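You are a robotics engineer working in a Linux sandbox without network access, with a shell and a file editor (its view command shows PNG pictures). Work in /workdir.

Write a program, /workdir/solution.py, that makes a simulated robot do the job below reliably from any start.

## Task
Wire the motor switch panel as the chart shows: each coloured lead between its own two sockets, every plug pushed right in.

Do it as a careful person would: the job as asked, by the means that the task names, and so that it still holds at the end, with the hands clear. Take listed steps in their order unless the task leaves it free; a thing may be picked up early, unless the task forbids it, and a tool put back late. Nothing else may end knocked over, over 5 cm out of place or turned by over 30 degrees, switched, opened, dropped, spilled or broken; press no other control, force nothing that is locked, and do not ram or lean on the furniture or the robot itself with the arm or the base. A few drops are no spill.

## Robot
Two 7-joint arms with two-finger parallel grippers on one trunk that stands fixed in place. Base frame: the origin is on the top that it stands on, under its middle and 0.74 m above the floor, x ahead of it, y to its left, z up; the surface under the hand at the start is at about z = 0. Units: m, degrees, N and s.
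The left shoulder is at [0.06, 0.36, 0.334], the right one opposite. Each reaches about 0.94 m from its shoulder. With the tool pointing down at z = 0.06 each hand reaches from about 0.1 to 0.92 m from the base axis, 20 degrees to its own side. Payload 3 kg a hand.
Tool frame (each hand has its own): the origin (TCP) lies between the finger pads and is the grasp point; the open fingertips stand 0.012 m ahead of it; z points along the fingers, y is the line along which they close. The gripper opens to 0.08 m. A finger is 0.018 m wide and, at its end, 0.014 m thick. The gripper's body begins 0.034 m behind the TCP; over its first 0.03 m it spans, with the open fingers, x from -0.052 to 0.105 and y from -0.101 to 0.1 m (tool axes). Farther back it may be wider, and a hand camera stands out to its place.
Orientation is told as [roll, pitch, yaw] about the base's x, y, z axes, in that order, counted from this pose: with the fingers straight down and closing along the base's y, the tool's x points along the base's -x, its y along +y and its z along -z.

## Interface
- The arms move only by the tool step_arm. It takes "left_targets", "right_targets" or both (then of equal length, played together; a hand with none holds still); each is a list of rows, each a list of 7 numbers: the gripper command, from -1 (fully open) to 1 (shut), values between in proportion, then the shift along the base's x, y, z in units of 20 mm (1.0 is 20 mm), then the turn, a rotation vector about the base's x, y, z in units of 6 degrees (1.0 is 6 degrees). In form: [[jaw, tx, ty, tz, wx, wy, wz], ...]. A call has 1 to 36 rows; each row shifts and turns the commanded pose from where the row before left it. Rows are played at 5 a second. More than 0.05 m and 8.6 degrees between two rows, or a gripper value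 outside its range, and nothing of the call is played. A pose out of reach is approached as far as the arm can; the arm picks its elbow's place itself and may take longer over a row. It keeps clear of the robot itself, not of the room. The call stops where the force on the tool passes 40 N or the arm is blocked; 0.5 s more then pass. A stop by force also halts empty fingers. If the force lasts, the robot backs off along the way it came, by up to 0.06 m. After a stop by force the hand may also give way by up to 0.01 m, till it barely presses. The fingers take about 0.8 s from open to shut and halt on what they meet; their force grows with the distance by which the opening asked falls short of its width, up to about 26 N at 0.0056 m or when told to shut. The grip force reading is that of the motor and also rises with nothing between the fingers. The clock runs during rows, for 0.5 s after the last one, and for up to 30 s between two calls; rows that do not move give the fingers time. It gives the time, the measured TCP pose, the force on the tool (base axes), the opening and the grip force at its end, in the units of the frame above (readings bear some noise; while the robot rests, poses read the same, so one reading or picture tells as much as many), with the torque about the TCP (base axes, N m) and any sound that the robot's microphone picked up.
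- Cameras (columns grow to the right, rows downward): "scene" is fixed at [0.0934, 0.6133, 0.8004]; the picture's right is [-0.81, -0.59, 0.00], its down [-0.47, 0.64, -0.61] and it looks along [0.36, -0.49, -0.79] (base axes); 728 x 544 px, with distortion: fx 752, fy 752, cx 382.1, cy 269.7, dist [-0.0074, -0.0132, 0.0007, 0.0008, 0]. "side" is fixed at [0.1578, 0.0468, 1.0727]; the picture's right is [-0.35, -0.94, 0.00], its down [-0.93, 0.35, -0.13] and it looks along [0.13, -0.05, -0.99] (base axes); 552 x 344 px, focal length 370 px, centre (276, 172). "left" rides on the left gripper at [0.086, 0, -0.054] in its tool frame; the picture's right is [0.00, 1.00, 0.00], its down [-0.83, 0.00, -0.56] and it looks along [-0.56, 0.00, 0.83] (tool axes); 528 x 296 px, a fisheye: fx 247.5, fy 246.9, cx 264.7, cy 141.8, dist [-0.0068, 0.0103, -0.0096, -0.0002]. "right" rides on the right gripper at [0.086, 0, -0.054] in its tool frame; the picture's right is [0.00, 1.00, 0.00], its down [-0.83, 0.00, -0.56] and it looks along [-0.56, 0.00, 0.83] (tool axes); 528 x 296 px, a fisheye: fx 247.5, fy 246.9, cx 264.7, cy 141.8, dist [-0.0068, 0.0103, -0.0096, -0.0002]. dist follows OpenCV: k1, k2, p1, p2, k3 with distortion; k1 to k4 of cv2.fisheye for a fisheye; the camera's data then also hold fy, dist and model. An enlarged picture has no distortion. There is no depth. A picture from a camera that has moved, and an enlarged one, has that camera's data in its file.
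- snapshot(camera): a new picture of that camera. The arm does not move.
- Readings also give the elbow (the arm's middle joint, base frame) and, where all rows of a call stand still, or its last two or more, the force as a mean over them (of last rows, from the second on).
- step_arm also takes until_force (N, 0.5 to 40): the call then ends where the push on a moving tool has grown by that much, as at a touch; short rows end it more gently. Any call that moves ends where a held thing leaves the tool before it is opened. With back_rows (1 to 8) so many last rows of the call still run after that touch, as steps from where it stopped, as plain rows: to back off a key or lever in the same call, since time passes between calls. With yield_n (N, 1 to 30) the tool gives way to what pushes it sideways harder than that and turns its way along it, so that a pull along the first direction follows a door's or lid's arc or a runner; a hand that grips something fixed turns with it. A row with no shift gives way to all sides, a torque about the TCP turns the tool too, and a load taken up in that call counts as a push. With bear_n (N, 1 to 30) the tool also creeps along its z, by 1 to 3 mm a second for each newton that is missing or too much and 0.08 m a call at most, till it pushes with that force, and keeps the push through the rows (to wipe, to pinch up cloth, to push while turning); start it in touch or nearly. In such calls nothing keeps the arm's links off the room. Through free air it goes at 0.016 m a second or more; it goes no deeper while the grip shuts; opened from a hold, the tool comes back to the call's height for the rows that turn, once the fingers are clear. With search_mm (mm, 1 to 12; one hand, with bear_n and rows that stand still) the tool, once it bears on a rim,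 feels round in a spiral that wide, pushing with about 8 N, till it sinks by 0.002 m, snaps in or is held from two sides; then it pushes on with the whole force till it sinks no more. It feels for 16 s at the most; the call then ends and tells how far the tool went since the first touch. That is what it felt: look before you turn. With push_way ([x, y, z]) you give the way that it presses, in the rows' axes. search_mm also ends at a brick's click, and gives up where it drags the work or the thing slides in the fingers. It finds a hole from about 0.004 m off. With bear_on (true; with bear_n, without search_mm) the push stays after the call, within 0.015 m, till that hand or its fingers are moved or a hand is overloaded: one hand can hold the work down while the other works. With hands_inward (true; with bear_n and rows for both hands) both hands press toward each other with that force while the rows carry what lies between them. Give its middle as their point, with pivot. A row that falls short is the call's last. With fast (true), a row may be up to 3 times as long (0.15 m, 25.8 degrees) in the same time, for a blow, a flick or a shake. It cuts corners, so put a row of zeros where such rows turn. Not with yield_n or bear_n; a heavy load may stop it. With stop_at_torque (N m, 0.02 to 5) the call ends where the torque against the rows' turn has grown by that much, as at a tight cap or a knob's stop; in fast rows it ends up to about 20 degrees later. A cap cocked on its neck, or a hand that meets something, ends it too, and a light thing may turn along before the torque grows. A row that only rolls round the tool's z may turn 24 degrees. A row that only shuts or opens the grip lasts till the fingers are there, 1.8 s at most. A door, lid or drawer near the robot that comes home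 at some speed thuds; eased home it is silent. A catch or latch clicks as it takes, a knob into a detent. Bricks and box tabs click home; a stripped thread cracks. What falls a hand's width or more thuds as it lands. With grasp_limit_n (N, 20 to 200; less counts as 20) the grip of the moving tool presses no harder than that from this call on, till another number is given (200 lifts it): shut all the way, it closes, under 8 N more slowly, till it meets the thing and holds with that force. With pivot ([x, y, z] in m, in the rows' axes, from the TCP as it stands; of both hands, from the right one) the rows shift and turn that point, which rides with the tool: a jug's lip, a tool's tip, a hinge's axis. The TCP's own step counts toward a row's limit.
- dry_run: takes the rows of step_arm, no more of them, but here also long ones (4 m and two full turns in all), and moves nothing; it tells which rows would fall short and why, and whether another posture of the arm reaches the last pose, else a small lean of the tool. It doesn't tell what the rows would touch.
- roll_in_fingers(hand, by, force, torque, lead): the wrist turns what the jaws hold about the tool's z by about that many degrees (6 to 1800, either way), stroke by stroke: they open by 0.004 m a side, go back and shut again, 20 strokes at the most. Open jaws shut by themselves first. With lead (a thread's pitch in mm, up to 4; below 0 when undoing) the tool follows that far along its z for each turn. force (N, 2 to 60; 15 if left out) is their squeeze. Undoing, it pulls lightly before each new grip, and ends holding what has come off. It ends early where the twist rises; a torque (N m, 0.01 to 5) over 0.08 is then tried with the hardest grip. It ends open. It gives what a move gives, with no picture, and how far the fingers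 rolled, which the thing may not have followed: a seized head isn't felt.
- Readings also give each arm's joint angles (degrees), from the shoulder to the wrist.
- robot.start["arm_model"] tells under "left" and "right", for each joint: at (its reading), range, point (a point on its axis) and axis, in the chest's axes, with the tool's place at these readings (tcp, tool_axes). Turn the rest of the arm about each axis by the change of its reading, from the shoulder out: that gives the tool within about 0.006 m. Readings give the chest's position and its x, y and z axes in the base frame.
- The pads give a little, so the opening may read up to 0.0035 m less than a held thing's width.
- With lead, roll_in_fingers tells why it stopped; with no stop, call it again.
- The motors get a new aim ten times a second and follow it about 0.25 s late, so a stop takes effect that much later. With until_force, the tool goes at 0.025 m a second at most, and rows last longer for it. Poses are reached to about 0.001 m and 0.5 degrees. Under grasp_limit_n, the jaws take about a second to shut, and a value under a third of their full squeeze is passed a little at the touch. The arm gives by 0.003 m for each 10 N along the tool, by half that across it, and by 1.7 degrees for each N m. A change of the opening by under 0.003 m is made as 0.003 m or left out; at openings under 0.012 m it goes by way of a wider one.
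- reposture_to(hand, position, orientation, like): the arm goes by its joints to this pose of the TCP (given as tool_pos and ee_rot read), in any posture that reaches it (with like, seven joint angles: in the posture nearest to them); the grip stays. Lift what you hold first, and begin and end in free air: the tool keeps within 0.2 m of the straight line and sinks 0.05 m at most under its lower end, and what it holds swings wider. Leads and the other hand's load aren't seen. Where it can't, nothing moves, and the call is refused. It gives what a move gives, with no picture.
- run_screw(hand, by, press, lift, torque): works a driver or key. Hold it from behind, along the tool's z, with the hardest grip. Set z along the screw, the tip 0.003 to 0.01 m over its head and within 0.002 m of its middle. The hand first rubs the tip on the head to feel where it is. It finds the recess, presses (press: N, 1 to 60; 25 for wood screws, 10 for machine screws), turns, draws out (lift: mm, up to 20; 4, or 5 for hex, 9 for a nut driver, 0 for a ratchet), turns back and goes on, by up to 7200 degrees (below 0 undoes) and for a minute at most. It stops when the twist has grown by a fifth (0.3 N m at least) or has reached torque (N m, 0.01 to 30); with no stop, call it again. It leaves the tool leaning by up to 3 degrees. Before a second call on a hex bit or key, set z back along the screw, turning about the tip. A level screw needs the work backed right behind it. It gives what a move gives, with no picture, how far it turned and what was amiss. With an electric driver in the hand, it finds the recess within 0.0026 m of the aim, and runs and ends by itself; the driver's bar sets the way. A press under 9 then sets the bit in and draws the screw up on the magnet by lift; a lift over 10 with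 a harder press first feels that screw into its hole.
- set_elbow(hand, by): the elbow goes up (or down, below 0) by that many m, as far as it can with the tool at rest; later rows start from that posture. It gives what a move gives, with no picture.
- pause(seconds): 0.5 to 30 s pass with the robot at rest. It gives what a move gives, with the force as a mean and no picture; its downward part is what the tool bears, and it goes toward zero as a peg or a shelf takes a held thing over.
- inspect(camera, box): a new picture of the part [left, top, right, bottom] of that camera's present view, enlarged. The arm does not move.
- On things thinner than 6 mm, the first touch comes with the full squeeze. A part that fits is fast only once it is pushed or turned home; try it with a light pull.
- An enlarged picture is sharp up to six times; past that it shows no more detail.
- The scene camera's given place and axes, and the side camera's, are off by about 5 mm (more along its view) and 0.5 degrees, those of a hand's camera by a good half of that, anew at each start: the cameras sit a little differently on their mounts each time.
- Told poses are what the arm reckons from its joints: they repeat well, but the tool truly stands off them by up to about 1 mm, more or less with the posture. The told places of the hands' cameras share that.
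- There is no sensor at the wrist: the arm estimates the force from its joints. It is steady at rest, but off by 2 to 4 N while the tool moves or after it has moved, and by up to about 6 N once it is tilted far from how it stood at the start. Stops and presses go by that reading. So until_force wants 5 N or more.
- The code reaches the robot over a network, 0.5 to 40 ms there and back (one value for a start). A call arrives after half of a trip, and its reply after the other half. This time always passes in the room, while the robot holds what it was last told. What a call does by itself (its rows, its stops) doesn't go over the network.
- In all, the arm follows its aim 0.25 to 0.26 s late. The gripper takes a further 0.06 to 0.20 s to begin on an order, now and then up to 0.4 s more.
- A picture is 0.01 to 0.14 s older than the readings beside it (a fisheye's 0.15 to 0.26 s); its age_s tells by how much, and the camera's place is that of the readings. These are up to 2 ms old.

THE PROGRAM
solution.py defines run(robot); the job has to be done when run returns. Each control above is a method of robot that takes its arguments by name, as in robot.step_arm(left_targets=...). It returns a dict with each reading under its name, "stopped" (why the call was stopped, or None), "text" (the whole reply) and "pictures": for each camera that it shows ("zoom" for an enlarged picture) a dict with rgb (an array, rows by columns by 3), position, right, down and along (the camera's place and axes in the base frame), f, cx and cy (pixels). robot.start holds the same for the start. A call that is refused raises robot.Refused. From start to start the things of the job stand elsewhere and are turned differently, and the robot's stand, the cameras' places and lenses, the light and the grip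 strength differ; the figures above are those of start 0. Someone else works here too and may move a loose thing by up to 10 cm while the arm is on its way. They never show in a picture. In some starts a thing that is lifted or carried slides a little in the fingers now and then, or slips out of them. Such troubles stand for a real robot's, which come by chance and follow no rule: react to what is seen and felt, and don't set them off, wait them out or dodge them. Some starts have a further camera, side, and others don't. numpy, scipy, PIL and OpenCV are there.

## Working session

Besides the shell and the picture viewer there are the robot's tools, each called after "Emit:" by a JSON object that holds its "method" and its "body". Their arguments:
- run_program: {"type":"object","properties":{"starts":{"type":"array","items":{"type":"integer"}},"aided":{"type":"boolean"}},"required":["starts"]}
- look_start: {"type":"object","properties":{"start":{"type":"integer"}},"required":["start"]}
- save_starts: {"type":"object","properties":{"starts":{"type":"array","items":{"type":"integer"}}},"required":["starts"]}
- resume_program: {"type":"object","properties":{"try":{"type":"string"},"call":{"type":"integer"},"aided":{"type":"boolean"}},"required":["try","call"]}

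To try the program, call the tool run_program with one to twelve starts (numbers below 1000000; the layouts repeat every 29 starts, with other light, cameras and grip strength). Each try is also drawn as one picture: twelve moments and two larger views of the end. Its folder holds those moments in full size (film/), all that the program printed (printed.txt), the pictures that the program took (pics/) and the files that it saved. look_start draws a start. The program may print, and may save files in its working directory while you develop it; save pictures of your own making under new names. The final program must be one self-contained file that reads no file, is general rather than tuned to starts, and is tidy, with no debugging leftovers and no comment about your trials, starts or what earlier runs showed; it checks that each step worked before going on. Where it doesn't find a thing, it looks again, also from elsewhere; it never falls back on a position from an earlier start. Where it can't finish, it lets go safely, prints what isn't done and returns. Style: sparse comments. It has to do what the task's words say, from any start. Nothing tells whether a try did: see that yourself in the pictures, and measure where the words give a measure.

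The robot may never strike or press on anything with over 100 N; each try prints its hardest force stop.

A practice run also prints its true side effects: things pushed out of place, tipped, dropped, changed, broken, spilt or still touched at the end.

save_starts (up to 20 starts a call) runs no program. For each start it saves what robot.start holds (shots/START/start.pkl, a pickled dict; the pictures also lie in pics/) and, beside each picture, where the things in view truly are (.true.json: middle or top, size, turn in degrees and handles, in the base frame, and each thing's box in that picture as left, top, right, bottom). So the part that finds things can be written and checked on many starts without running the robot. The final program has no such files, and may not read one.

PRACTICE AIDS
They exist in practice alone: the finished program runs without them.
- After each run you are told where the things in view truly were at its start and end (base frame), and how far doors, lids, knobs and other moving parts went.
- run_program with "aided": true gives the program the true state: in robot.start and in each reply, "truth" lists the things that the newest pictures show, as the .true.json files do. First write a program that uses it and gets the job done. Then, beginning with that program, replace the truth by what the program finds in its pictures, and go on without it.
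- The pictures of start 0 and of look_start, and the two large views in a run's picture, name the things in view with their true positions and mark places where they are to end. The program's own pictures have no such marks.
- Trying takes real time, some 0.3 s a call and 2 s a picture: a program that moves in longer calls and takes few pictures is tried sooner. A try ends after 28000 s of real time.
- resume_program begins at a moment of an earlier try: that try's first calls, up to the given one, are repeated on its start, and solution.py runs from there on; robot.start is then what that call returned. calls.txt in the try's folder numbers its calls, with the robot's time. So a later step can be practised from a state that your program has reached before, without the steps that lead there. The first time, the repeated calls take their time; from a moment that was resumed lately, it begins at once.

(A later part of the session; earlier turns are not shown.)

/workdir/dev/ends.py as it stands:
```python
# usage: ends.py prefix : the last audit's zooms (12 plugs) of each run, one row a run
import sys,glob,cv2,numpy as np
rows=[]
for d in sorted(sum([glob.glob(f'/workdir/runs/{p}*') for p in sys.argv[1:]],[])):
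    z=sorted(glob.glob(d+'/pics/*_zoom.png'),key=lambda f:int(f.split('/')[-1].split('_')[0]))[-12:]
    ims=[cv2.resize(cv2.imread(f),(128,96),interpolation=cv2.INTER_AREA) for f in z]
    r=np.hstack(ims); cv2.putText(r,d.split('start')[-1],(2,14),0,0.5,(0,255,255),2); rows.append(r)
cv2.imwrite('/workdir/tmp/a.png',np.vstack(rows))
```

View /workdir/tmp/ends_068.png

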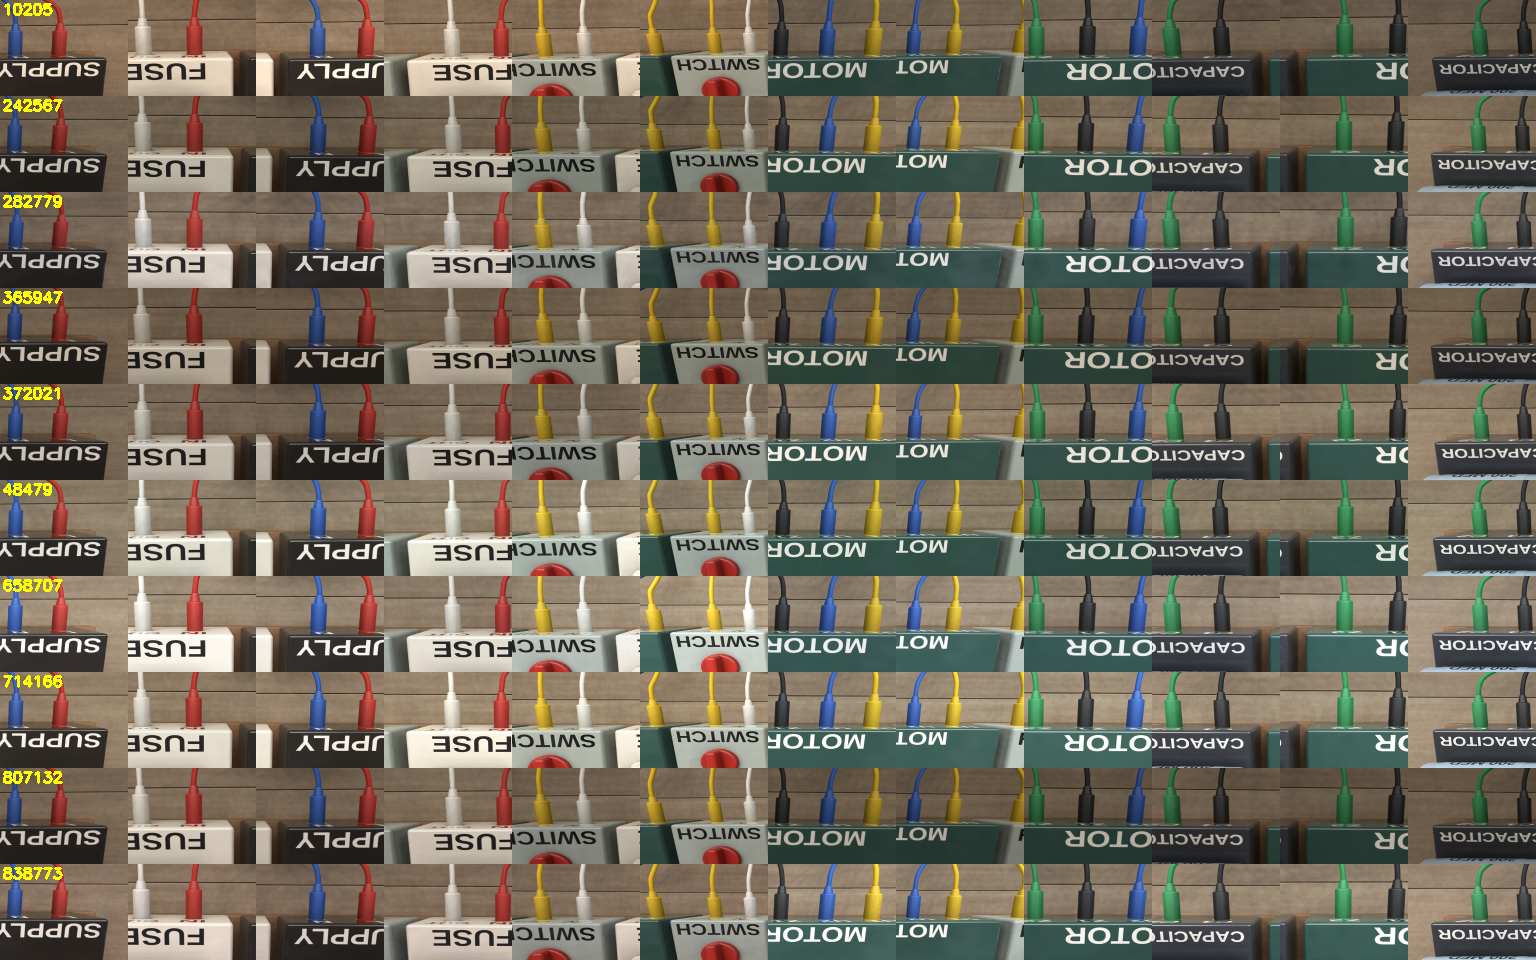

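Emit:
{"method": "run_program", "body": {"starts": [274509,236284,22999,908372,726119,545807,153362,381445,805461,811172]}}

```text
start 274509: the program ran to its end; ended at 480 s after 321 calls; force stops 1, the hardest at 40 N; side effects: none; picture: runs/069_start274509/film.png
truly, at the start (base frame, m): yellow link lead middle [0.215, 0.132, 0.003]; yellow plug middle [0.3, 0.121, 0.006], turned -113.0 degrees; yellow plug middle [0.282, 0.079, 0.006], turned -113.0 degrees; green link lead middle [0.303, 0.061, 0.003]; green plug middle [0.382, 0.102, 0.006], turned -99.0 degrees; green plug middle [0.375, 0.057, 0.006], turned -99.0 degrees; blue link lead middle [0.239, -0.139, 0.003]; blue plug middle [0.351, -0.041, 0.006], turned -95.0 degrees; blue plug middle [0.332, -0.255, 0.006], turned -95.0 degrees; red link lead middle [0.292, -0.303, 0.003]; red plug middle [0.378, -0.299, 0.006], turned -103.0 degrees; red plug middle [0.368, -0.344, 0.006], turned -103.0 degrees; black link lead middle [0.228, -0.433, 0.003]; black plug middle [0.312, -0.418, 0.006], turned -96.0 degrees; black plug middle [0.308, -0.464, 0.006], turned -96.0 degrees; white link lead middle [0.342, 0.222, 0.003]
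truly, at the end (base frame, m): yellow link lead middle [0.341, -0.156, 0.032]; yellow plug middle [0.42, -0.122, 0.05], turned -90.0 degrees; yellow plug middle [0.42, -0.186, 0.05], turned -90.0 degrees; green link lead middle [0.351, -0.345, 0.041]; green plug middle [0.42, -0.402, 0.05], turned -91.0 degrees; green plug middle [0.42, -0.3, 0.05], turned -89.0 degrees; blue link lead middle [0.341, -0.07, 0.029]; blue plug middle [0.42, 0.082, 0.05], turned -90.0 degrees; blue plug middle [0.42, -0.224, 0.05], turned -90.0 degrees; red link lead middle [0.353, 0.067, 0.037]; red plug middle [0.42, 0.018, 0.05], turned -91.0 degrees; red plug middle [0.42, 0.12, 0.05], turned -90.0 degrees; black link lead middle [0.343, -0.312, 0.032]; black plug middle [0.42, -0.262, 0.05], turned -90.0 degrees; black plug middle [0.42, -0.364, 0.05], turned -90.0 degrees; white link lead middle [0.34, -0.052, 0.036]
All six leads are wired and every plug is right in.

start 236284: the program ran to its end; ended at 468 s after 321 calls; force stops 0; side effects: none; picture: runs/069_start236284/film.png
truly, at the start (base frame, m): yellow link lead middle [0.272, 0.184, 0.003]; yellow plug middle [0.344, 0.231, 0.006], turned -72.0 degrees; yellow plug middle [0.358, 0.187, 0.006], turned -72.0 degrees; green link lead middle [0.246, 0.101, 0.003]; green plug middle [0.325, 0.134, 0.006], turned -83.0 degrees; green plug middle [0.331, 0.089, 0.006], turned -83.0 degrees; blue link lead middle [0.268, -0.047, 0.003]; blue plug middle [0.381, 0.05, 0.006], turned -96.0 degrees; blue plug middle [0.358, -0.164, 0.006], turned -96.0 degrees; red link lead middle [0.283, -0.231, 0.003]; red plug middle [0.367, -0.216, 0.006], turned -96.0 degrees; red plug middle [0.363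, -0.262, 0.006], turned -96.0 degrees; black link lead middle [0.286, -0.315, 0.003]; black plug middle [0.368, -0.341, 0.006], turned -123.0 degrees; black plug middle [0.343, -0.379, 0.006], turned -123.0 degrees; white link lead middle [0.329, 0.311, 0.003]
truly, at the end (base frame, m): yellow link lead middle [0.341, -0.054, 0.034]; yellow plug middle [0.42, -0.022, 0.05], turned -90.0 degrees; yellow plug middle [0.42, -0.086, 0.05], turned -90.0 degrees; green link lead middle [0.353, -0.25, 0.036]; green plug middle [0.42, -0.302, 0.05], turned -90.0 degrees; green plug middle [0.42, -0.2, 0.05], turned -89.0 degrees; blue link lead middle [0.342, 0.03, 0.028]; blue plug middle [0.42, 0.182, 0.05], turned -90.0 degrees; blue plug middle [0.42, -0.124, 0.05], turned -90.0 degrees; red link lead middle [0.353, 0.168, 0.038]; red plug middle [0.42, 0.118, 0.05], turned -90.0 degrees; red plug middle [0.42, 0.22, 0.05], turned -90.0 degrees; black link lead middle [0.342, -0.212, 0.036]; black plug middle [0.42, -0.162, 0.05], turned -90.0 degrees; black plug middle [0.42, -0.264, 0.05], turned -90.0 degrees; white link lead middle [0.339, 0.048, 0.037]
All six leads are wired and every plug is right in.

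start 22999: the program ran to its end; ended at 507 s after 341 calls; force stops 2, the hardest at 40 N; side effects: none; picture: runs/069_start22999/film.png
truly, at the start (base frame, m): yellow link lead middle [0.229, 0.11, 0.003]; yellow plug middle [0.31, 0.14, 0.006], turned -85.0 degrees; yellow plug middle [0.314, 0.094, 0.006], turned -85.0 degrees; green link lead middle [0.288, 0.048, 0.003]; green plug middle [0.373, 0.061, 0.006], turned -96.0 degrees; green plug middle [0.367, 0.015, 0.006], turned -96.0 degrees; blue link lead middle [0.242, -0.149, 0.003]; blue plug middle [0.331, -0.03, 0.006], turned -83.0 degrees; blue plug middle [0.358, -0.243, 0.006], turned -83.0 degrees; red link lead middle [0.245, -0.327, 0.003]; red plug middle [0.329, -0.31, 0.006], turned -94.0 degrees; red plug middle [0.325, -0.356, 0.006], turned -94.0 degrees; black link lead middle [0.219, -0.408, 0.003]; black plug middle [0.304, -0.393, 0.006], turned -95.0 degrees; black plug middle [0.3, -0.438, 0.006], turned -95.0 degrees; white link lead middle [0.392, 0.273, 0.003]
truly, at the end (base frame, m): yellow link lead middle [0.342, -0.156, 0.031]; yellow plug middle [0.42, -0.122, 0.05], turned -90.0 degrees; yellow plug middle [0.42, -0.186, 0.05], turned -90.0 degrees; green link lead middle [0.352, -0.35, 0.033]; green plug middle [0.42, -0.402, 0.05], turned -90.0 degrees; green plug middle [0.42, -0.3, 0.05], turned -89.0 degrees; blue link lead middle [0.341, -0.07, 0.028]; blue plug middle [0.42, 0.082, 0.05], turned -90.0 degrees; blue plug middle [0.42, -0.224, 0.05], turned -90.0 degrees; red link lead middle [0.353, 0.066, 0.038]; red plug middle [0.42, 0.018, 0.05], turned -90.0 degrees; red plug middle [0.42, 0.12, 0.05], turned -90.0 degrees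; black link lead middle [0.343, -0.312, 0.034]; black plug middle [0.42, -0.262, 0.05], turned -90.0 degrees; black plug middle [0.42, -0.364, 0.05], turned -89.0 degrees; white link lead middle [0.341, -0.054, 0.033]
All six leads are wired and every plug is right in.

start 908372: the program ran to its end; ended at 476 s after 329 calls; force stops 0; side effects: none; picture: runs/069_start908372/film.png
truly, at the start (base frame, m): yellow link lead middle [0.222, 0.203, 0.003]; yellow plug middle [0.304, 0.227, 0.006], turned -89.0 degrees; yellow plug middle [0.305, 0.181, 0.006], turned -89.0 degrees; green link lead middle [0.202, 0.053, 0.003]; green plug middle [0.283, 0.081, 0.006], turned -86.0 degrees; green plug middle [0.286, 0.035, 0.006], turned -86.0 degrees; blue link lead middle [0.272, -0.044, 0.003]; blue plug middle [0.386, 0.051, 0.006], turned -97.0 degrees; blue plug middle [0.361, -0.163, 0.006], turned -97.0 degrees; red link lead middle [0.249, -0.243, 0.003]; red plug middle [0.326, -0.207, 0.006], turned -81.0 degrees; red plug middle [0.334, -0.253, 0.006], turned -81.0 degrees; black link lead middle [0.265, -0.343, 0.003]; black plug middle [0.343, -0.309, 0.006], turned -82.0 degrees; black plug middle [0.35, -0.354, 0.006], turned -82.0 degrees; white link lead middle [0.245, 0.341, 0.003]
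truly, at the end (base frame, m): yellow link lead middle [0.341, -0.053, 0.031]; yellow plug middle [0.42, -0.022, 0.05], turned -90.0 degrees; yellow plug middle [0.42, -0.086, 0.05], turned -90.0 degrees; green link lead middle [0.352, -0.25, 0.035]; green plug middle [0.42, -0.302, 0.05], turned -90.0 degrees; green plug middle [0.42, -0.2, 0.05], turned -89.0 degrees; blue link lead middle [0.346, 0.031, 0.021]; blue plug middle [0.42, 0.182, 0.05], turned -90.0 degrees; blue plug middle [0.42, -0.124, 0.05], turned -90.0 degrees; red link lead middle [0.352, 0.168, 0.037]; red plug middle [0.42, 0.118, 0.05], turned -90.0 degrees; red plug middle [0.42, 0.22, 0.05], turned -89.0 degrees; black link lead middle [0.342, -0.212, 0.034]; black plug middle [0.42, -0.162, 0.05], turned -90.0 degrees; black plug middle [0.42, -0.264, 0.05], turned -89.0 degrees; white link lead middle [0.34, 0.048, 0.036]
All six leads are wired and every plug is right in.

start 726119: the program ran to its end; ended at 488 s after 338 calls; force stops 0; side effects: none; picture: runs/069_start726119/film.png
truly, at the start (base frame, m): yellow link lead middle [0.282, 0.225, 0.003]; yellow plug middle [0.368, 0.227, 0.006], turned -104.0 degrees; yellow plug middle [0.357, 0.182, 0.006], turned -104.0 degrees; green link lead middle [0.224, 0.117, 0.003]; green plug middle [0.305, 0.145, 0.006], turned -86.0 degrees; green plug middle [0.308, 0.099, 0.006], turned -86.0 degrees; blue link lead middle [0.235, -0.052, 0.003]; blue plug middle [0.327, 0.065, 0.006], turned -85.0 degrees; blue plug middle [0.347, -0.149, 0.006], turned -85.0 degrees; red link lead middle [0.209, -0.225, 0.003]; red plug middle [0.292, -0.203, 0.006], turned -91.0 degrees; red plug middle [0.291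, -0.249, 0.006], turned -90.0 degrees; black link lead middle [0.225, -0.326, 0.003]; black plug middle [0.301, -0.288, 0.006], turned -79.0 degrees; black plug middle [0.31, -0.333, 0.006], turned -79.0 degrees; white link lead middle [0.409, 0.305, 0.003]
truly, at the end (base frame, m): yellow link lead middle [0.34, -0.055, 0.034]; yellow plug middle [0.42, -0.022, 0.05], turned -90.0 degrees; yellow plug middle [0.42, -0.086, 0.05], turned -90.0 degrees; green link lead middle [0.352, -0.249, 0.036]; green plug middle [0.42, -0.302, 0.05], turned -91.0 degrees; green plug middle [0.42, -0.2, 0.05], turned -90.0 degrees; blue link lead middle [0.342, 0.03, 0.028]; blue plug middle [0.42, 0.182, 0.05], turned -90.0 degrees; blue plug middle [0.42, -0.124, 0.05], turned -90.0 degrees; red link lead middle [0.353, 0.167, 0.038]; red plug middle [0.42, 0.118, 0.05], turned -91.0 degrees; red plug middle [0.42, 0.22, 0.05], turned -90.0 degrees; black link lead middle [0.342, -0.212, 0.035]; black plug middle [0.42, -0.162, 0.05], turned -90.0 degrees; black plug middle [0.42, -0.264, 0.05], turned -90.0 degrees; white link lead middle [0.342, 0.047, 0.031]
All six leads are wired and every plug is right in.

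start 545807: the program ran to its end; ended at 509 s after 368 calls; force stops 0; side effects: none; picture: runs/069_start545807/film.png
truly, at the start (base frame, m): yellow link lead middle [0.221, 0.317, 0.003]; yellow plug middle [0.304, 0.337, 0.006], turned -92.0 degrees; yellow plug middle [0.303, 0.291, 0.006], turned -92.0 degrees; green link lead middle [0.225, 0.214, 0.003]; green plug middle [0.304, 0.249, 0.006], turned -78.0 degrees; green plug middle [0.305, 0.22, 0.006], turned -70.0 degrees; blue link lead middle [0.201, 0.055, 0.003]; blue plug middle [0.315, 0.142, 0.006], turned -101.0 degrees; blue plug middle [0.29, -0.06, 0.006], turned -96.0 degrees; red link lead middle [0.233, -0.155, 0.003]; red plug middle [0.302, -0.105, 0.006], turned -70.0 degrees; red plug middle [0.318, -0.148, 0.006], turned -70.0 degrees; black link lead middle [0.248, -0.233, 0.003]; black plug middle [0.332, -0.214, 0.006], turned -93.0 degrees; black plug middle [0.329, -0.26, 0.006], turned -93.0 degrees; white link lead middle [0.332, 0.486, 0.003]
truly, at the end (base frame, m): yellow link lead middle [0.29, 0.046, 0.033]; yellow plug middle [0.37, 0.078, 0.05], turned -90.0 degrees; yellow plug middle [0.37, 0.014, 0.05], turned -90.0 degrees; green link lead middle [0.302, -0.149, 0.037]; green plug middle [0.37, -0.202, 0.05], turned -90.0 degrees; green plug middle [0.37, -0.1, 0.05], turned -90.0 degrees; blue link lead middle [0.292, 0.13, 0.028]; blue plug middle [0.37, 0.282, 0.05], turned -90.0 degrees; blue plug middle [0.37, -0.024, 0.05], turned -90.0 degrees; red link lead middle [0.303, 0.267, 0.035]; red plug middle [0.37, 0.218, 0.05], turned -91.0 degrees; red plug middle [0.37, 0.32, 0.05], turned -90.0 degrees; black link lead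 middle [0.292, -0.112, 0.036]; black plug middle [0.37, -0.062, 0.05], turned -90.0 degrees; black plug middle [0.37, -0.164, 0.05], turned -90.0 degrees; white link lead middle [0.29, 0.149, 0.034]
All six leads are wired and every plug is right in.

start 153362: the program ran to its end; ended at 484 s after 333 calls; force stops 0; side effects: none; picture: runs/069_start153362/film.png
truly, at the start (base frame, m): yellow link lead middle [0.274, 0.289, 0.003]; yellow plug middle [0.36, 0.295, 0.006], turned -102.0 degrees; yellow plug middle [0.35, 0.25, 0.006], turned -102.0 degrees; green link lead middle [0.197, 0.105, 0.006]; green plug middle [0.28, 0.127, 0.006], turned -90.0 degrees; green plug middle [0.28, 0.082, 0.006], turned -90.0 degrees; blue link lead middle [0.241, 0.085, 0.003]; blue plug middle [0.356, 0.179, 0.006], turned -97.0 degrees; blue plug middle [0.33, -0.035, 0.006], turned -97.0 degrees; red link lead middle [0.232, -0.194, 0.003]; red plug middle [0.308, -0.158, 0.006], turned -80.0 degrees; red plug middle [0.317, -0.193, 0.006], turned -75.0 degrees; black link lead middle [0.233, -0.283, 0.003]; black plug middle [0.318, -0.273, 0.006], turned -97.0 degrees; black plug middle [0.312, -0.315, 0.006], turned -96.0 degrees; white link lead middle [0.367, 0.435, 0.003]
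truly, at the end (base frame, m): yellow link lead middle [0.34, -0.005, 0.034]; yellow plug middle [0.42, 0.028, 0.05], turned -90.0 degrees; yellow plug middle [0.42, -0.036, 0.05], turned -90.0 degrees; green link lead middle [0.352, -0.2, 0.035]; green plug middle [0.42, -0.252, 0.05], turned -90.0 degrees; green plug middle [0.42, -0.15, 0.05], turned -89.0 degrees; blue link lead middle [0.342, 0.08, 0.028]; blue plug middle [0.42, 0.232, 0.05], turned -90.0 degrees; blue plug middle [0.42, -0.074, 0.05], turned -90.0 degrees; red link lead middle [0.353, 0.217, 0.037]; red plug middle [0.42, 0.168, 0.05], turned -90.0 degrees; red plug middle [0.42, 0.27, 0.05], turned -90.0 degrees; black link lead middle [0.342, -0.162, 0.035]; black plug middle [0.42, -0.112, 0.05], turned -90.0 degrees; black plug middle [0.42, -0.214, 0.05], turned -89.0 degrees; white link lead middle [0.34, 0.097, 0.035]
All six leads are wired and every plug is right in.

start 381445: the program ran to its end; ended at 473 s after 330 calls; force stops 2, the hardest at 40 N; side effects: none; picture: runs/069_start381445/film.png
truly, at the start (base frame, m): yellow link lead middle [0.203, 0.155, 0.003]; yellow plug middle [0.284, 0.181, 0.006], turned -87.0 degrees; yellow plug middle [0.286, 0.138, 0.006], turned -85.0 degrees; green link lead middle [0.288, 0.104, 0.003]; green plug middle [0.365, 0.141, 0.006], turned -79.0 degrees; green plug middle [0.373, 0.096, 0.006], turned -80.0 degrees; blue link lead middle [0.227, -0.053, 0.003]; blue plug middle [0.303, 0.075, 0.006], turned -77.0 degrees; blue plug middle [0.351, -0.134, 0.006], turned -77.0 degrees; red link lead middle [0.284, -0.24, 0.005]; red plug middle [0.356, -0.191, 0.006], turned -68.0 degrees; red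 plug middle [0.366, -0.23, 0.006], turned -68.0 degrees; black link lead middle [0.29, -0.296, 0.004]; black plug middle [0.368, -0.329, 0.006], turned -125.0 degrees; black plug middle [0.348, -0.356, 0.006], turned -120.0 degrees; white link lead middle [0.347, 0.326, 0.003]
truly, at the end (base frame, m): yellow link lead middle [0.341, -0.055, 0.031]; yellow plug middle [0.42, -0.022, 0.05], turned -90.0 degrees; yellow plug middle [0.42, -0.086, 0.05], turned -90.0 degrees; green link lead middle [0.353, -0.248, 0.036]; green plug middle [0.42, -0.302, 0.05], turned -90.0 degrees; green plug middle [0.42, -0.2, 0.05], turned -90.0 degrees; blue link lead middle [0.342, 0.029, 0.028]; blue plug middle [0.42, 0.182, 0.05], turned -90.0 degrees; blue plug middle [0.42, -0.124, 0.05], turned -90.0 degrees; red link lead middle [0.353, 0.167, 0.036]; red plug middle [0.42, 0.118, 0.05], turned -91.0 degrees; red plug middle [0.42, 0.22, 0.05], turned -90.0 degrees; black link lead middle [0.343, -0.212, 0.035]; black plug middle [0.42, -0.162, 0.05], turned -90.0 degrees; black plug middle [0.42, -0.264, 0.05], turned -90.0 degrees; white link lead middle [0.34, 0.048, 0.033]
All six leads are wired and every plug is right in.

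start 805461: the program ran to its end; ended at 460 s after 321 calls; force stops 0; side effects: none; picture: runs/069_start805461/film.png
truly, at the start (base frame, m): yellow link lead middle [0.295, 0.243, 0.003]; yellow plug middle [0.381, 0.242, 0.006], turned -106.0 degrees; yellow plug middle [0.368, 0.198, 0.006], turned -106.0 degrees; green link lead middle [0.271, 0.123, 0.003]; green plug middle [0.354, 0.142, 0.006], turned -92.0 degrees; green plug middle [0.353, 0.096, 0.006], turned -92.0 degrees; blue link lead middle [0.213, -0.067, 0.003]; blue plug middle [0.312, 0.044, 0.006], turned -88.0 degrees; blue plug middle [0.319, -0.171, 0.006], turned -88.0 degrees; red link lead middle [0.285, -0.217, 0.003]; red plug middle [0.37, -0.211, 0.006], turned -102.0 degrees; red plug middle [0.36, -0.256, 0.006], turned -102.0 degrees; black link lead middle [0.333, -0.425, 0.003]; black plug middle [0.392, -0.363, 0.006], turned -59.0 degrees; black plug middle [0.416, -0.403, 0.006], turned -59.0 degrees; white link lead middle [0.338, 0.365, 0.003]
truly, at the end (base frame, m): yellow link lead middle [0.341, -0.055, 0.034]; yellow plug middle [0.42, -0.022, 0.05], turned -90.0 degrees; yellow plug middle [0.42, -0.086, 0.05], turned -90.0 degrees; green link lead middle [0.352, -0.249, 0.037]; green plug middle [0.42, -0.302, 0.05], turned -90.0 degrees; green plug middle [0.42, -0.2, 0.05], turned -89.0 degrees; blue link lead middle [0.342, 0.031, 0.028]; blue plug middle [0.42, 0.182, 0.05], turned -90.0 degrees; blue plug middle [0.42, -0.124, 0.05], turned -90.0 degrees; red link lead middle [0.353, 0.167, 0.038]; red plug middle [0.42, 0.118, 0.05], turned -91.0 degrees; red plug middle [0.42, 0.22, 0.05], turned -90.0 degrees; black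 link lead middle [0.342, -0.212, 0.035]; black plug middle [0.42, -0.162, 0.05], turned -90.0 degrees; black plug middle [0.42, -0.264, 0.05], turned -90.0 degrees; white link lead middle [0.34, 0.048, 0.036]
All six leads are wired and every plug is right in.

start 811172: the program ran to its end; ended at 475 s after 323 calls; force stops 0; side effects: none; picture: runs/069_start811172/film.png
truly, at the start (base frame, m): yellow link lead middle [0.285, 0.205, 0.003]; yellow plug middle [0.368, 0.226, 0.006], turned -91.0 degrees; yellow plug middle [0.367, 0.18, 0.006], turned -91.0 degrees; green link lead middle [0.27, 0.115, 0.003]; green plug middle [0.35, 0.146, 0.006], turned -84.0 degrees; green plug middle [0.355, 0.101, 0.006], turned -83.0 degrees; blue link lead middle [0.241, -0.056, 0.003]; blue plug middle [0.347, 0.048, 0.006], turned -92.0 degrees; blue plug middle [0.339, -0.167, 0.006], turned -92.0 degrees; red link lead middle [0.255, -0.225, 0.003]; red plug middle [0.337, -0.201, 0.006], turned -90.0 degrees; red plug middle [0.338, -0.247, 0.006], turned -90.0 degrees; black link lead middle [0.227, -0.337, 0.003]; black plug middle [0.311, -0.32, 0.006], turned -94.0 degrees; black plug middle [0.308, -0.366, 0.006], turned -94.0 degrees; white link lead middle [0.399, 0.401, 0.003]
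truly, at the end (base frame, m): yellow link lead middle [0.34, -0.054, 0.034]; yellow plug middle [0.42, -0.022, 0.05], turned -90.0 degrees; yellow plug middle [0.42, -0.086, 0.05], turned -90.0 degrees; green link lead middle [0.352, -0.249, 0.036]; green plug middle [0.42, -0.302, 0.05], turned -90.0 degrees; green plug middle [0.42, -0.2, 0.05], turned -90.0 degrees; blue link lead middle [0.342, 0.03, 0.028]; blue plug middle [0.42, 0.182, 0.05], turned -90.0 degrees; blue plug middle [0.42, -0.124, 0.05], turned -90.0 degrees; red link lead middle [0.353, 0.167, 0.038]; red plug middle [0.42, 0.118, 0.05], turned -91.0 degrees; red plug middle [0.42, 0.22, 0.05], turned -90.0 degrees; black link lead middle [0.342, -0.212, 0.036]; black plug middle [0.42, -0.162, 0.05], turned -90.0 degrees; black plug middle [0.42, -0.264, 0.05], turned -90.0 degrees; white link lead middle [0.34, 0.048, 0.034]
All six leads are wired and every plug is right in.
```

Emit:
{"method": "run_program", "body": {"starts": [730314,783714,233788,485550,793717,337733,80613,63031,781892]}}

```text
start 730314: the program ran to its end; ended at 532 s after 347 calls; force stops 0; side effects: none; picture: runs/070_start730314/film.png
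truly, at the start (base frame, m): yellow link lead middle [0.27, 0.311, 0.003]; yellow plug middle [0.352, 0.336, 0.006], turned -89.0 degrees; yellow plug middle [0.354, 0.29, 0.006], turned -89.0 degrees; green link lead middle [0.287, 0.239, 0.003]; green plug middle [0.373, 0.241, 0.006], turned -104.0 degrees; green plug middle [0.362, 0.196, 0.006], turned -104.0 degrees; blue link lead middle [0.212, 0.048, 0.004]; blue plug middle [0.325, 0.144, 0.006], turned -95.0 degrees; blue plug middle [0.305, -0.07, 0.006], turned -98.0 degrees; red link lead middle [0.237, -0.042, 0.003]; red plug middle [0.29, 0.025, 0.006], turned -53.0 degrees; red plug middle [0.316, -0.012, 0.006], turned -53.0 degrees; black link lead middle [0.28, -0.2, 0.003]; black plug middle [0.366, -0.204, 0.006], turned -108.0 degrees; black plug middle [0.351, -0.248, 0.006], turned -108.0 degrees; white link lead middle [0.393, 0.477, 0.003]
truly, at the end (base frame, m): yellow link lead middle [0.341, 0.046, 0.033]; yellow plug middle [0.42, 0.078, 0.05], turned -90.0 degrees; yellow plug middle [0.42, 0.014, 0.05], turned -90.0 degrees; green link lead middle [0.352, -0.15, 0.036]; green plug middle [0.42, -0.202, 0.05], turned -90.0 degrees; green plug middle [0.42, -0.1, 0.05], turned -89.0 degrees; blue link lead middle [0.342, 0.13, 0.027]; blue plug middle [0.42, 0.282, 0.05], turned -90.0 degrees; blue plug middle [0.42, -0.024, 0.05], turned -90.0 degrees; red link lead middle [0.354, 0.267, 0.033]; red plug middle [0.42, 0.218, 0.05], turned -90.0 degrees; red plug middle [0.42, 0.32, 0.05], turned -90.0 degrees; black link lead middle [0.342, -0.112, 0.035]; black plug middle [0.42, -0.062, 0.05], turned -90.0 degrees; black plug middle [0.42, -0.164, 0.05], turned -90.0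 degrees; white link lead middle [0.34, 0.148, 0.034]
All six leads are wired and every plug is right in.

start 783714: the program ran to its end; ended at 487 s after 326 calls; force stops 1, the hardest at 40 N; side effects: none; picture: runs/070_start783714/film.png
truly, at the start (base frame, m): yellow link lead middle [0.259, 0.233, 0.003]; yellow plug middle [0.345, 0.236, 0.006], turned -103.0 degrees; yellow plug middle [0.335, 0.192, 0.006], turned -103.0 degrees; green link lead middle [0.197, -0.012, 0.005]; green plug middle [0.275, 0.02, 0.006], turned -82.0 degrees; green plug middle [0.284, -0.026, 0.006], turned -85.0 degrees; blue link lead middle [0.247, 0.021, 0.004]; blue plug middle [0.381, 0.088, 0.006], turned -110.0 degrees; blue plug middle [0.307, -0.113, 0.006], turned -109.0 degrees; red link lead middle [0.287, -0.187, 0.003]; red plug middle [0.371, -0.168, 0.006], turned -93.0 degrees; red plug middle [0.368, -0.214, 0.006], turned -93.0 degrees; black link lead middle [0.23, -0.366, 0.003]; black plug middle [0.291, -0.305, 0.006], turned -61.0 degrees; black plug middle [0.313, -0.346, 0.006], turned -61.0 degrees; white link lead middle [0.309, 0.34, 0.003]
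truly, at the end (base frame, m): yellow link lead middle [0.341, -0.055, 0.033]; yellow plug middle [0.42, -0.022, 0.05], turned -90.0 degrees; yellow plug middle [0.42, -0.086, 0.05], turned -90.0 degrees; green link lead middle [0.352, -0.25, 0.036]; green plug middle [0.42, -0.302, 0.05], turned -90.0 degrees; green plug middle [0.42, -0.2, 0.05], turned -89.0 degrees; blue link lead middle [0.343, 0.028, 0.026]; blue plug middle [0.42, 0.182, 0.05], turned -90.0 degrees; blue plug middle [0.42, -0.124, 0.05], turned -90.0 degrees; red link lead middle [0.353, 0.166, 0.038]; red plug middle [0.42, 0.118, 0.05], turned -90.0 degrees; red plug middle [0.42, 0.22, 0.05], turned -90.0 degrees; black link lead middle [0.342, -0.212, 0.035]; black plug middle [0.42, -0.162, 0.05], turned -90.0 degrees; black plug middle [0.42, -0.264, 0.05], turned -90.0 degrees; white link lead middle [0.34, 0.049, 0.034]
All six leads are wired and every plug is right in.

start 233788: the program ran to its end; ended at 634 s after 436 calls; force stops 0; side effects: none; picture: runs/070_start233788/film.png
truly, at the start (base frame, m): yellow link lead middle [0.242, 0.23, 0.003]; yellow plug middle [0.327, 0.243, 0.006], turned -97.0 degrees; yellow plug middle [0.321, 0.198, 0.006], turned -97.0 degrees; green link lead middle [0.23, 0.105, 0.003]; green plug middle [0.304, 0.149, 0.006], turned -74.0 degrees; green plug middle [0.316, 0.105, 0.006], turned -74.0 degrees; blue link lead middle [0.234, -0.009, 0.003]; blue plug middle [0.376, 0.035, 0.006], turned -119.0 degrees; blue plug middle [0.271, -0.152, 0.006], turned -119.0 degrees; red link lead middle [0.308, -0.166, 0.003]; red plug middle [0.38, -0.115, 0.006], turned -85.0 degrees; red plug middle [0.384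, -0.161, 0.006], turned -85.0 degrees; black link lead middle [0.269, -0.367, 0.003]; black plug middle [0.343, -0.323, 0.006], turned -75.0 degrees; black plug middle [0.355, -0.367, 0.006], turned -75.0 degrees; white link lead middle [0.387, 0.422, 0.003]
truly, at the end (base frame, m): yellow link lead middle [0.341, -0.054, 0.033]; yellow plug middle [0.42, -0.022, 0.05], turned -90.0 degrees; yellow plug middle [0.42, -0.086, 0.05], turned -90.0 degrees; green link lead middle [0.353, -0.25, 0.034]; green plug middle [0.42, -0.302, 0.05], turned -90.0 degrees; green plug middle [0.42, -0.2, 0.05], turned -89.0 degrees; blue link lead middle [0.343, 0.027, 0.027]; blue plug middle [0.42, 0.182, 0.05], turned -90.0 degrees; blue plug middle [0.42, -0.124, 0.05], turned -90.0 degrees; red link lead middle [0.359, 0.153, 0.032]; red plug middle [0.42, 0.118, 0.05], turned -90.0 degrees; red plug middle [0.42, 0.22, 0.05], turned -90.0 degrees; black link lead middle [0.342, -0.212, 0.035]; black plug middle [0.42, -0.162, 0.05], turned -90.0 degrees; black plug middle [0.42, -0.264, 0.05], turned -90.0 degrees; white link lead middle [0.341, 0.048, 0.033]
Trying again: a motion was stopped: out of reach
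Trying again: the fingers met something beside the green lead
Trying again: a motion was stopped: out of reach
All six leads are wired and every plug is right in.

start 485550: the program ran to its end; ended at 473 s after 324 calls; force stops 0; side effects: none; picture: runs/070_start485550/film.png
truly, at the start (base frame, m): yellow link lead middle [0.265, 0.147, 0.003]; yellow plug middle [0.345, 0.177, 0.006], turned -85.0 degrees; yellow plug middle [0.349, 0.131, 0.006], turned -85.0 degrees; green link lead middle [0.296, 0.052, 0.003]; green plug middle [0.372, 0.09, 0.006], turned -77.0 degrees; green plug middle [0.382, 0.045, 0.006], turned -77.0 degrees; blue link lead middle [0.231, -0.109, 0.003]; blue plug middle [0.301, 0.022, 0.006], turned -75.0 degrees; blue plug middle [0.358, -0.186, 0.006], turned -75.0 degrees; red link lead middle [0.24, -0.268, 0.003]; red plug middle [0.317, -0.232, 0.006], turned -81.0 degrees; red plug middle [0.325, -0.278, 0.006], turned -81.0 degrees; black link lead middle [0.281, -0.338, 0.003]; black plug middle [0.365, -0.319, 0.006], turned -93.0 degrees; black plug middle [0.363, -0.365, 0.006], turned -93.0 degrees; white link lead middle [0.327, 0.324, 0.003]
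truly, at the end (base frame, m): yellow link lead middle [0.34, -0.104, 0.034]; yellow plug middle [0.42, -0.072, 0.05], turned -90.0 degrees; yellow plug middle [0.42, -0.136, 0.05], turned -90.0 degrees; green link lead middle [0.353, -0.298, 0.034]; green plug middle [0.42, -0.352, 0.05], turned -90.0 degrees; green plug middle [0.42, -0.25, 0.05], turned -89.0 degrees; blue link lead middle [0.341, -0.021, 0.028]; blue plug middle [0.42, 0.132, 0.05], turned -90.0 degrees; blue plug middle [0.42, -0.174, 0.05], turned -90.0 degrees; red link lead middle [0.353, 0.117, 0.038]; red plug middle [0.42, 0.068, 0.05], turned -91.0 degrees; red plug middle [0.42, 0.17, 0.05], turned -90.0 degrees; black link lead middle [0.342, -0.262, 0.035]; black plug middle [0.42, -0.212, 0.05], turned -90.0 degrees; black plug middle [0.42, -0.314, 0.05], turned -90.0 degrees; white link lead middle [0.34, -0.002, 0.036]
All six leads are wired and every plug is right in.

start 793717: the program ran to its end; ended at 524 s after 347 calls; force stops 0; side effects: none; picture: runs/070_start793717/film.png
truly, at the start (base frame, m): yellow link lead middle [0.249, 0.244, 0.003]; yellow plug middle [0.334, 0.249, 0.006], turned -102.0 degrees; yellow plug middle [0.324, 0.204, 0.006], turned -102.0 degrees; green link lead middle [0.249, 0.019, 0.006]; green plug middle [0.335, 0.007, 0.006], turned -110.0 degrees; green plug middle [0.318, -0.025, 0.006], turned -105.0 degrees; blue link lead middle [0.27, -0.051, 0.003]; blue plug middle [0.366, 0.063, 0.006], turned -86.0 degrees; blue plug middle [0.379, -0.152, 0.006], turned -86.0 degrees; red link lead middle [0.287, -0.251, 0.003]; red plug middle [0.361, -0.208, 0.006], turned -76.0 degrees; red plug middle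 [0.372, -0.253, 0.006], turned -76.0 degrees; black link lead middle [0.224, -0.34, 0.003]; black plug middle [0.304, -0.308, 0.006], turned -83.0 degrees; black plug middle [0.309, -0.353, 0.006], turned -83.0 degrees; white link lead middle [0.375, 0.331, 0.003]
truly, at the end (base frame, m): yellow link lead middle [0.34, -0.054, 0.034]; yellow plug middle [0.42, -0.022, 0.05], turned -90.0 degrees; yellow plug middle [0.42, -0.086, 0.05], turned -90.0 degrees; green link lead middle [0.352, -0.249, 0.037]; green plug middle [0.42, -0.302, 0.05], turned -90.0 degrees; green plug middle [0.42, -0.2, 0.05], turned -89.0 degrees; blue link lead middle [0.341, 0.03, 0.028]; blue plug middle [0.42, 0.182, 0.05], turned -90.0 degrees; blue plug middle [0.42, -0.124, 0.05], turned -90.0 degrees; red link lead middle [0.353, 0.167, 0.037]; red plug middle [0.42, 0.118, 0.05], turned -91.0 degrees; red plug middle [0.42, 0.22, 0.05], turned -90.0 degrees; black link lead middle [0.342, -0.212, 0.036]; black plug middle [0.42, -0.162, 0.05], turned -90.0 degrees; black plug middle [0.42, -0.264, 0.05], turned -90.0 degrees; white link lead middle [0.341, 0.052, 0.034]
All six leads are wired and every plug is right in.

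start 337733: the program ran to its end; ended at 473 s after 323 calls; force stops 0; side effects: none; picture: runs/070_start337733/film.png
truly, at the start (base frame, m): yellow link lead middle [0.279, 0.287, 0.003]; yellow plug middle [0.367, 0.294, 0.006], turned -106.0 degrees; yellow plug middle [0.354, 0.25, 0.006], turned -106.0 degrees; green link lead middle [0.276, 0.182, 0.003]; green plug middle [0.359, 0.201, 0.006], turned -93.0 degrees; green plug middle [0.357, 0.155, 0.006], turned -93.0 degrees; blue link lead middle [0.252, 0.016, 0.003]; blue plug middle [0.351, 0.126, 0.006], turned -88.0 degrees; blue plug middle [0.357, -0.089, 0.006], turned -88.0 degrees; red link lead middle [0.224, -0.176, 0.003]; red plug middle [0.302, -0.141, 0.006], turned -82.0 degrees; red plug middle [0.308, -0.187, 0.006], turned -82.0 degrees; black link lead middle [0.295, -0.285, 0.003]; black plug middle [0.379, -0.269, 0.006], turned -94.0 degrees; black plug middle [0.376, -0.315, 0.006], turned -94.0 degrees; white link lead middle [0.211, 0.347, 0.003]
truly, at the end (base frame, m): yellow link lead middle [0.341, -0.011, 0.035]; yellow plug middle [0.42, 0.028, 0.05], turned -90.0 degrees; yellow plug middle [0.42, -0.036, 0.05], turned -90.0 degrees; green link lead middle [0.352, -0.199, 0.036]; green plug middle [0.42, -0.252, 0.05], turned -90.0 degrees; green plug middle [0.42, -0.15, 0.05], turned -90.0 degrees; blue link lead middle [0.342, 0.08, 0.028]; blue plug middle [0.42, 0.232, 0.05], turned -90.0 degrees; blue plug middle [0.42, -0.074, 0.05], turned -90.0 degrees; red link lead middle [0.353, 0.217, 0.037]; red plug middle [0.42, 0.168, 0.05], turned -90.0 degrees; red plug middle [0.42, 0.27, 0.05], turned -90.0 degrees; black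 link lead middle [0.342, -0.162, 0.036]; black plug middle [0.42, -0.112, 0.05], turned -90.0 degrees; black plug middle [0.42, -0.214, 0.05], turned -90.0 degrees; white link lead middle [0.34, 0.096, 0.035]
All six leads are wired and every plug is right in.

start 80613: the program ran to its end; ended at 486 s after 332 calls; force stops 0; side effects: none; picture: runs/070_start80613/film.png
truly, at the start (base frame, m): yellow link lead middle [0.25, 0.217, 0.003]; yellow plug middle [0.333, 0.237, 0.006], turned -92.0 degrees; yellow plug middle [0.332, 0.191, 0.006], turned -92.0 degrees; green link lead middle [0.266, 0.119, 0.003]; green plug middle [0.347, 0.147, 0.006], turned -86.0 degrees; green plug middle [0.35, 0.102, 0.006], turned -86.0 degrees; blue link lead middle [0.243, -0.021, 0.003]; blue plug middle [0.365, 0.064, 0.006], turned -101.0 degrees; blue plug middle [0.322, -0.147, 0.006], turned -101.0 degrees; red link lead middle [0.306, -0.224, 0.003]; red plug middle [0.388, -0.202, 0.006], turned -91.0 degrees; red plug middle [0.388, -0.248, 0.006], turned -91.0 degrees; black link lead middle [0.228, -0.316, 0.003]; black plug middle [0.305, -0.278, 0.006], turned -79.0 degrees; black plug middle [0.313, -0.324, 0.006], turned -79.0 degrees; white link lead middle [0.251, 0.3, 0.003]
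truly, at the end (base frame, m): yellow link lead middle [0.34, -0.054, 0.034]; yellow plug middle [0.42, -0.022, 0.05], turned -90.0 degrees; yellow plug middle [0.42, -0.086, 0.05], turned -90.0 degrees; green link lead middle [0.352, -0.25, 0.036]; green plug middle [0.42, -0.302, 0.05], turned -90.0 degrees; green plug middle [0.42, -0.2, 0.05], turned -89.0 degrees; blue link lead middle [0.342, 0.028, 0.028]; blue plug middle [0.42, 0.182, 0.05], turned -90.0 degrees; blue plug middle [0.42, -0.124, 0.05], turned -90.0 degrees; red link lead middle [0.353, 0.166, 0.038]; red plug middle [0.42, 0.118, 0.05], turned -90.0 degrees; red plug middle [0.42, 0.22, 0.05], turned -90.0 degrees; black link lead middle [0.342, -0.212, 0.037]; black plug middle [0.42, -0.162, 0.05], turned -90.0 degrees; black plug middle [0.42, -0.264, 0.05], turned -90.0 degrees; white link lead middle [0.34, 0.048, 0.036]
All six leads are wired and every plug is right in.

start 63031: the program ran to its end; ended at 477 s after 322 calls; force stops 0; side effects: none; picture: runs/070_start63031/film.png
truly, at the start (base frame, m): yellow link lead middle [0.263, 0.288, 0.003]; yellow plug middle [0.348, 0.297, 0.006], turned -99.0 degrees; yellow plug middle [0.341, 0.252, 0.006], turned -99.0 degrees; green link lead middle [0.302, 0.179, 0.003]; green plug middle [0.382, 0.207, 0.006], turned -86.0 degrees; green plug middle [0.386, 0.161, 0.006], turned -86.0 degrees; blue link lead middle [0.237, -0.005, 0.003]; blue plug middle [0.337, 0.105, 0.006], turned -89.0 degrees; blue plug middle [0.342, -0.11, 0.006], turned -89.0 degrees; red link lead middle [0.29, -0.177, 0.003]; red plug middle [0.37, -0.147, 0.006], turned -85.0 degrees; red plug middle [0.374, -0.193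, 0.006], turned -85.0 degrees; black link lead middle [0.235, -0.255, 0.003]; black plug middle [0.32, -0.265, 0.006], turned -112.0 degrees; black plug middle [0.303, -0.308, 0.006], turned -112.0 degrees; white link lead middle [0.272, 0.394, 0.003]
truly, at the end (base frame, m): yellow link lead middle [0.34, -0.004, 0.034]; yellow plug middle [0.42, 0.028, 0.05], turned -91.0 degrees; yellow plug middle [0.42, -0.036, 0.05], turned -90.0 degrees; green link lead middle [0.353, -0.199, 0.036]; green plug middle [0.42, -0.252, 0.05], turned -90.0 degrees; green plug middle [0.42, -0.15, 0.05], turned -90.0 degrees; blue link lead middle [0.342, 0.079, 0.028]; blue plug middle [0.42, 0.232, 0.05], turned -90.0 degrees; blue plug middle [0.42, -0.074, 0.05], turned -90.0 degrees; red link lead middle [0.353, 0.217, 0.039]; red plug middle [0.42, 0.168, 0.05], turned -91.0 degrees; red plug middle [0.42, 0.27, 0.05], turned -90.0 degrees; black link lead middle [0.342, -0.162, 0.036]; black plug middle [0.42, -0.112, 0.05], turned -90.0 degrees; black plug middle [0.42, -0.214, 0.05], turned -90.0 degrees; white link lead middle [0.34, 0.098, 0.036]
All six leads are wired and every plug is right in.

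start 781892: the program ran to its end; ended at 473 s after 322 calls; force stops 0; side effects: none; picture: runs/070_start781892/film.png
truly, at the start (base frame, m): yellow link lead middle [0.242, 0.206, 0.003]; yellow plug middle [0.324, 0.233, 0.006], turned -87.0 degrees; yellow plug middle [0.326, 0.187, 0.006], turned -87.0 degrees; green link lead middle [0.253, 0.098, 0.003]; green plug middle [0.328, 0.138, 0.006], turned -77.0 degrees; green plug middle [0.338, 0.093, 0.006], turned -77.0 degrees; blue link lead middle [0.238, -0.037, 0.003]; blue plug middle [0.364, 0.042, 0.006], turned -104.0 degrees; blue plug middle [0.311, -0.166, 0.006], turned -104.0 degrees; red link lead middle [0.277, -0.247, 0.003]; red plug middle [0.353, -0.208, 0.006], turned -78.0 degrees; red plug middle [0.362, -0.253, 0.006], turned -78.0 degrees; black link lead middle [0.263, -0.348, 0.003]; black plug middle [0.348, -0.34, 0.006], turned -100.0 degrees; black plug middle [0.34, -0.385, 0.006], turned -100.0 degrees; white link lead middle [0.279, 0.361, 0.003]
truly, at the end (base frame, m): yellow link lead middle [0.34, -0.055, 0.033]; yellow plug middle [0.42, -0.022, 0.05], turned -91.0 degrees; yellow plug middle [0.42, -0.086, 0.05], turned -90.0 degrees; green link lead middle [0.352, -0.25, 0.035]; green plug middle [0.42, -0.302, 0.05], turned -91.0 degrees; green plug middle [0.42, -0.2, 0.05], turned -89.0 degrees; blue link lead middle [0.341, 0.03, 0.028]; blue plug middle [0.42, 0.182, 0.05], turned -90.0 degrees; blue plug middle [0.42, -0.124, 0.05], turned -90.0 degrees; red link lead middle [0.353, 0.167, 0.038]; red plug middle [0.42, 0.118, 0.05], turned -90.0 degrees; red plug middle [0.42, 0.22, 0.05], turned -90.0 degrees; black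 link lead middle [0.342, -0.212, 0.036]; black plug middle [0.42, -0.162, 0.05], turned -90.0 degrees; black plug middle [0.42, -0.264, 0.05], turned -90.0 degrees; white link lead middle [0.34, 0.048, 0.035]
All six leads are wired and every plug is right in.
```

```bash
cd /workdir && python3 dev/ends.py 069 && cp tmp/a.png tmp/ends_069.png && python3 dev/ends.py 070 && cp tmp/a.png tmp/ends_070.png; cmp solution.py tmp/final_068.py && echo same
```

```text
same
```

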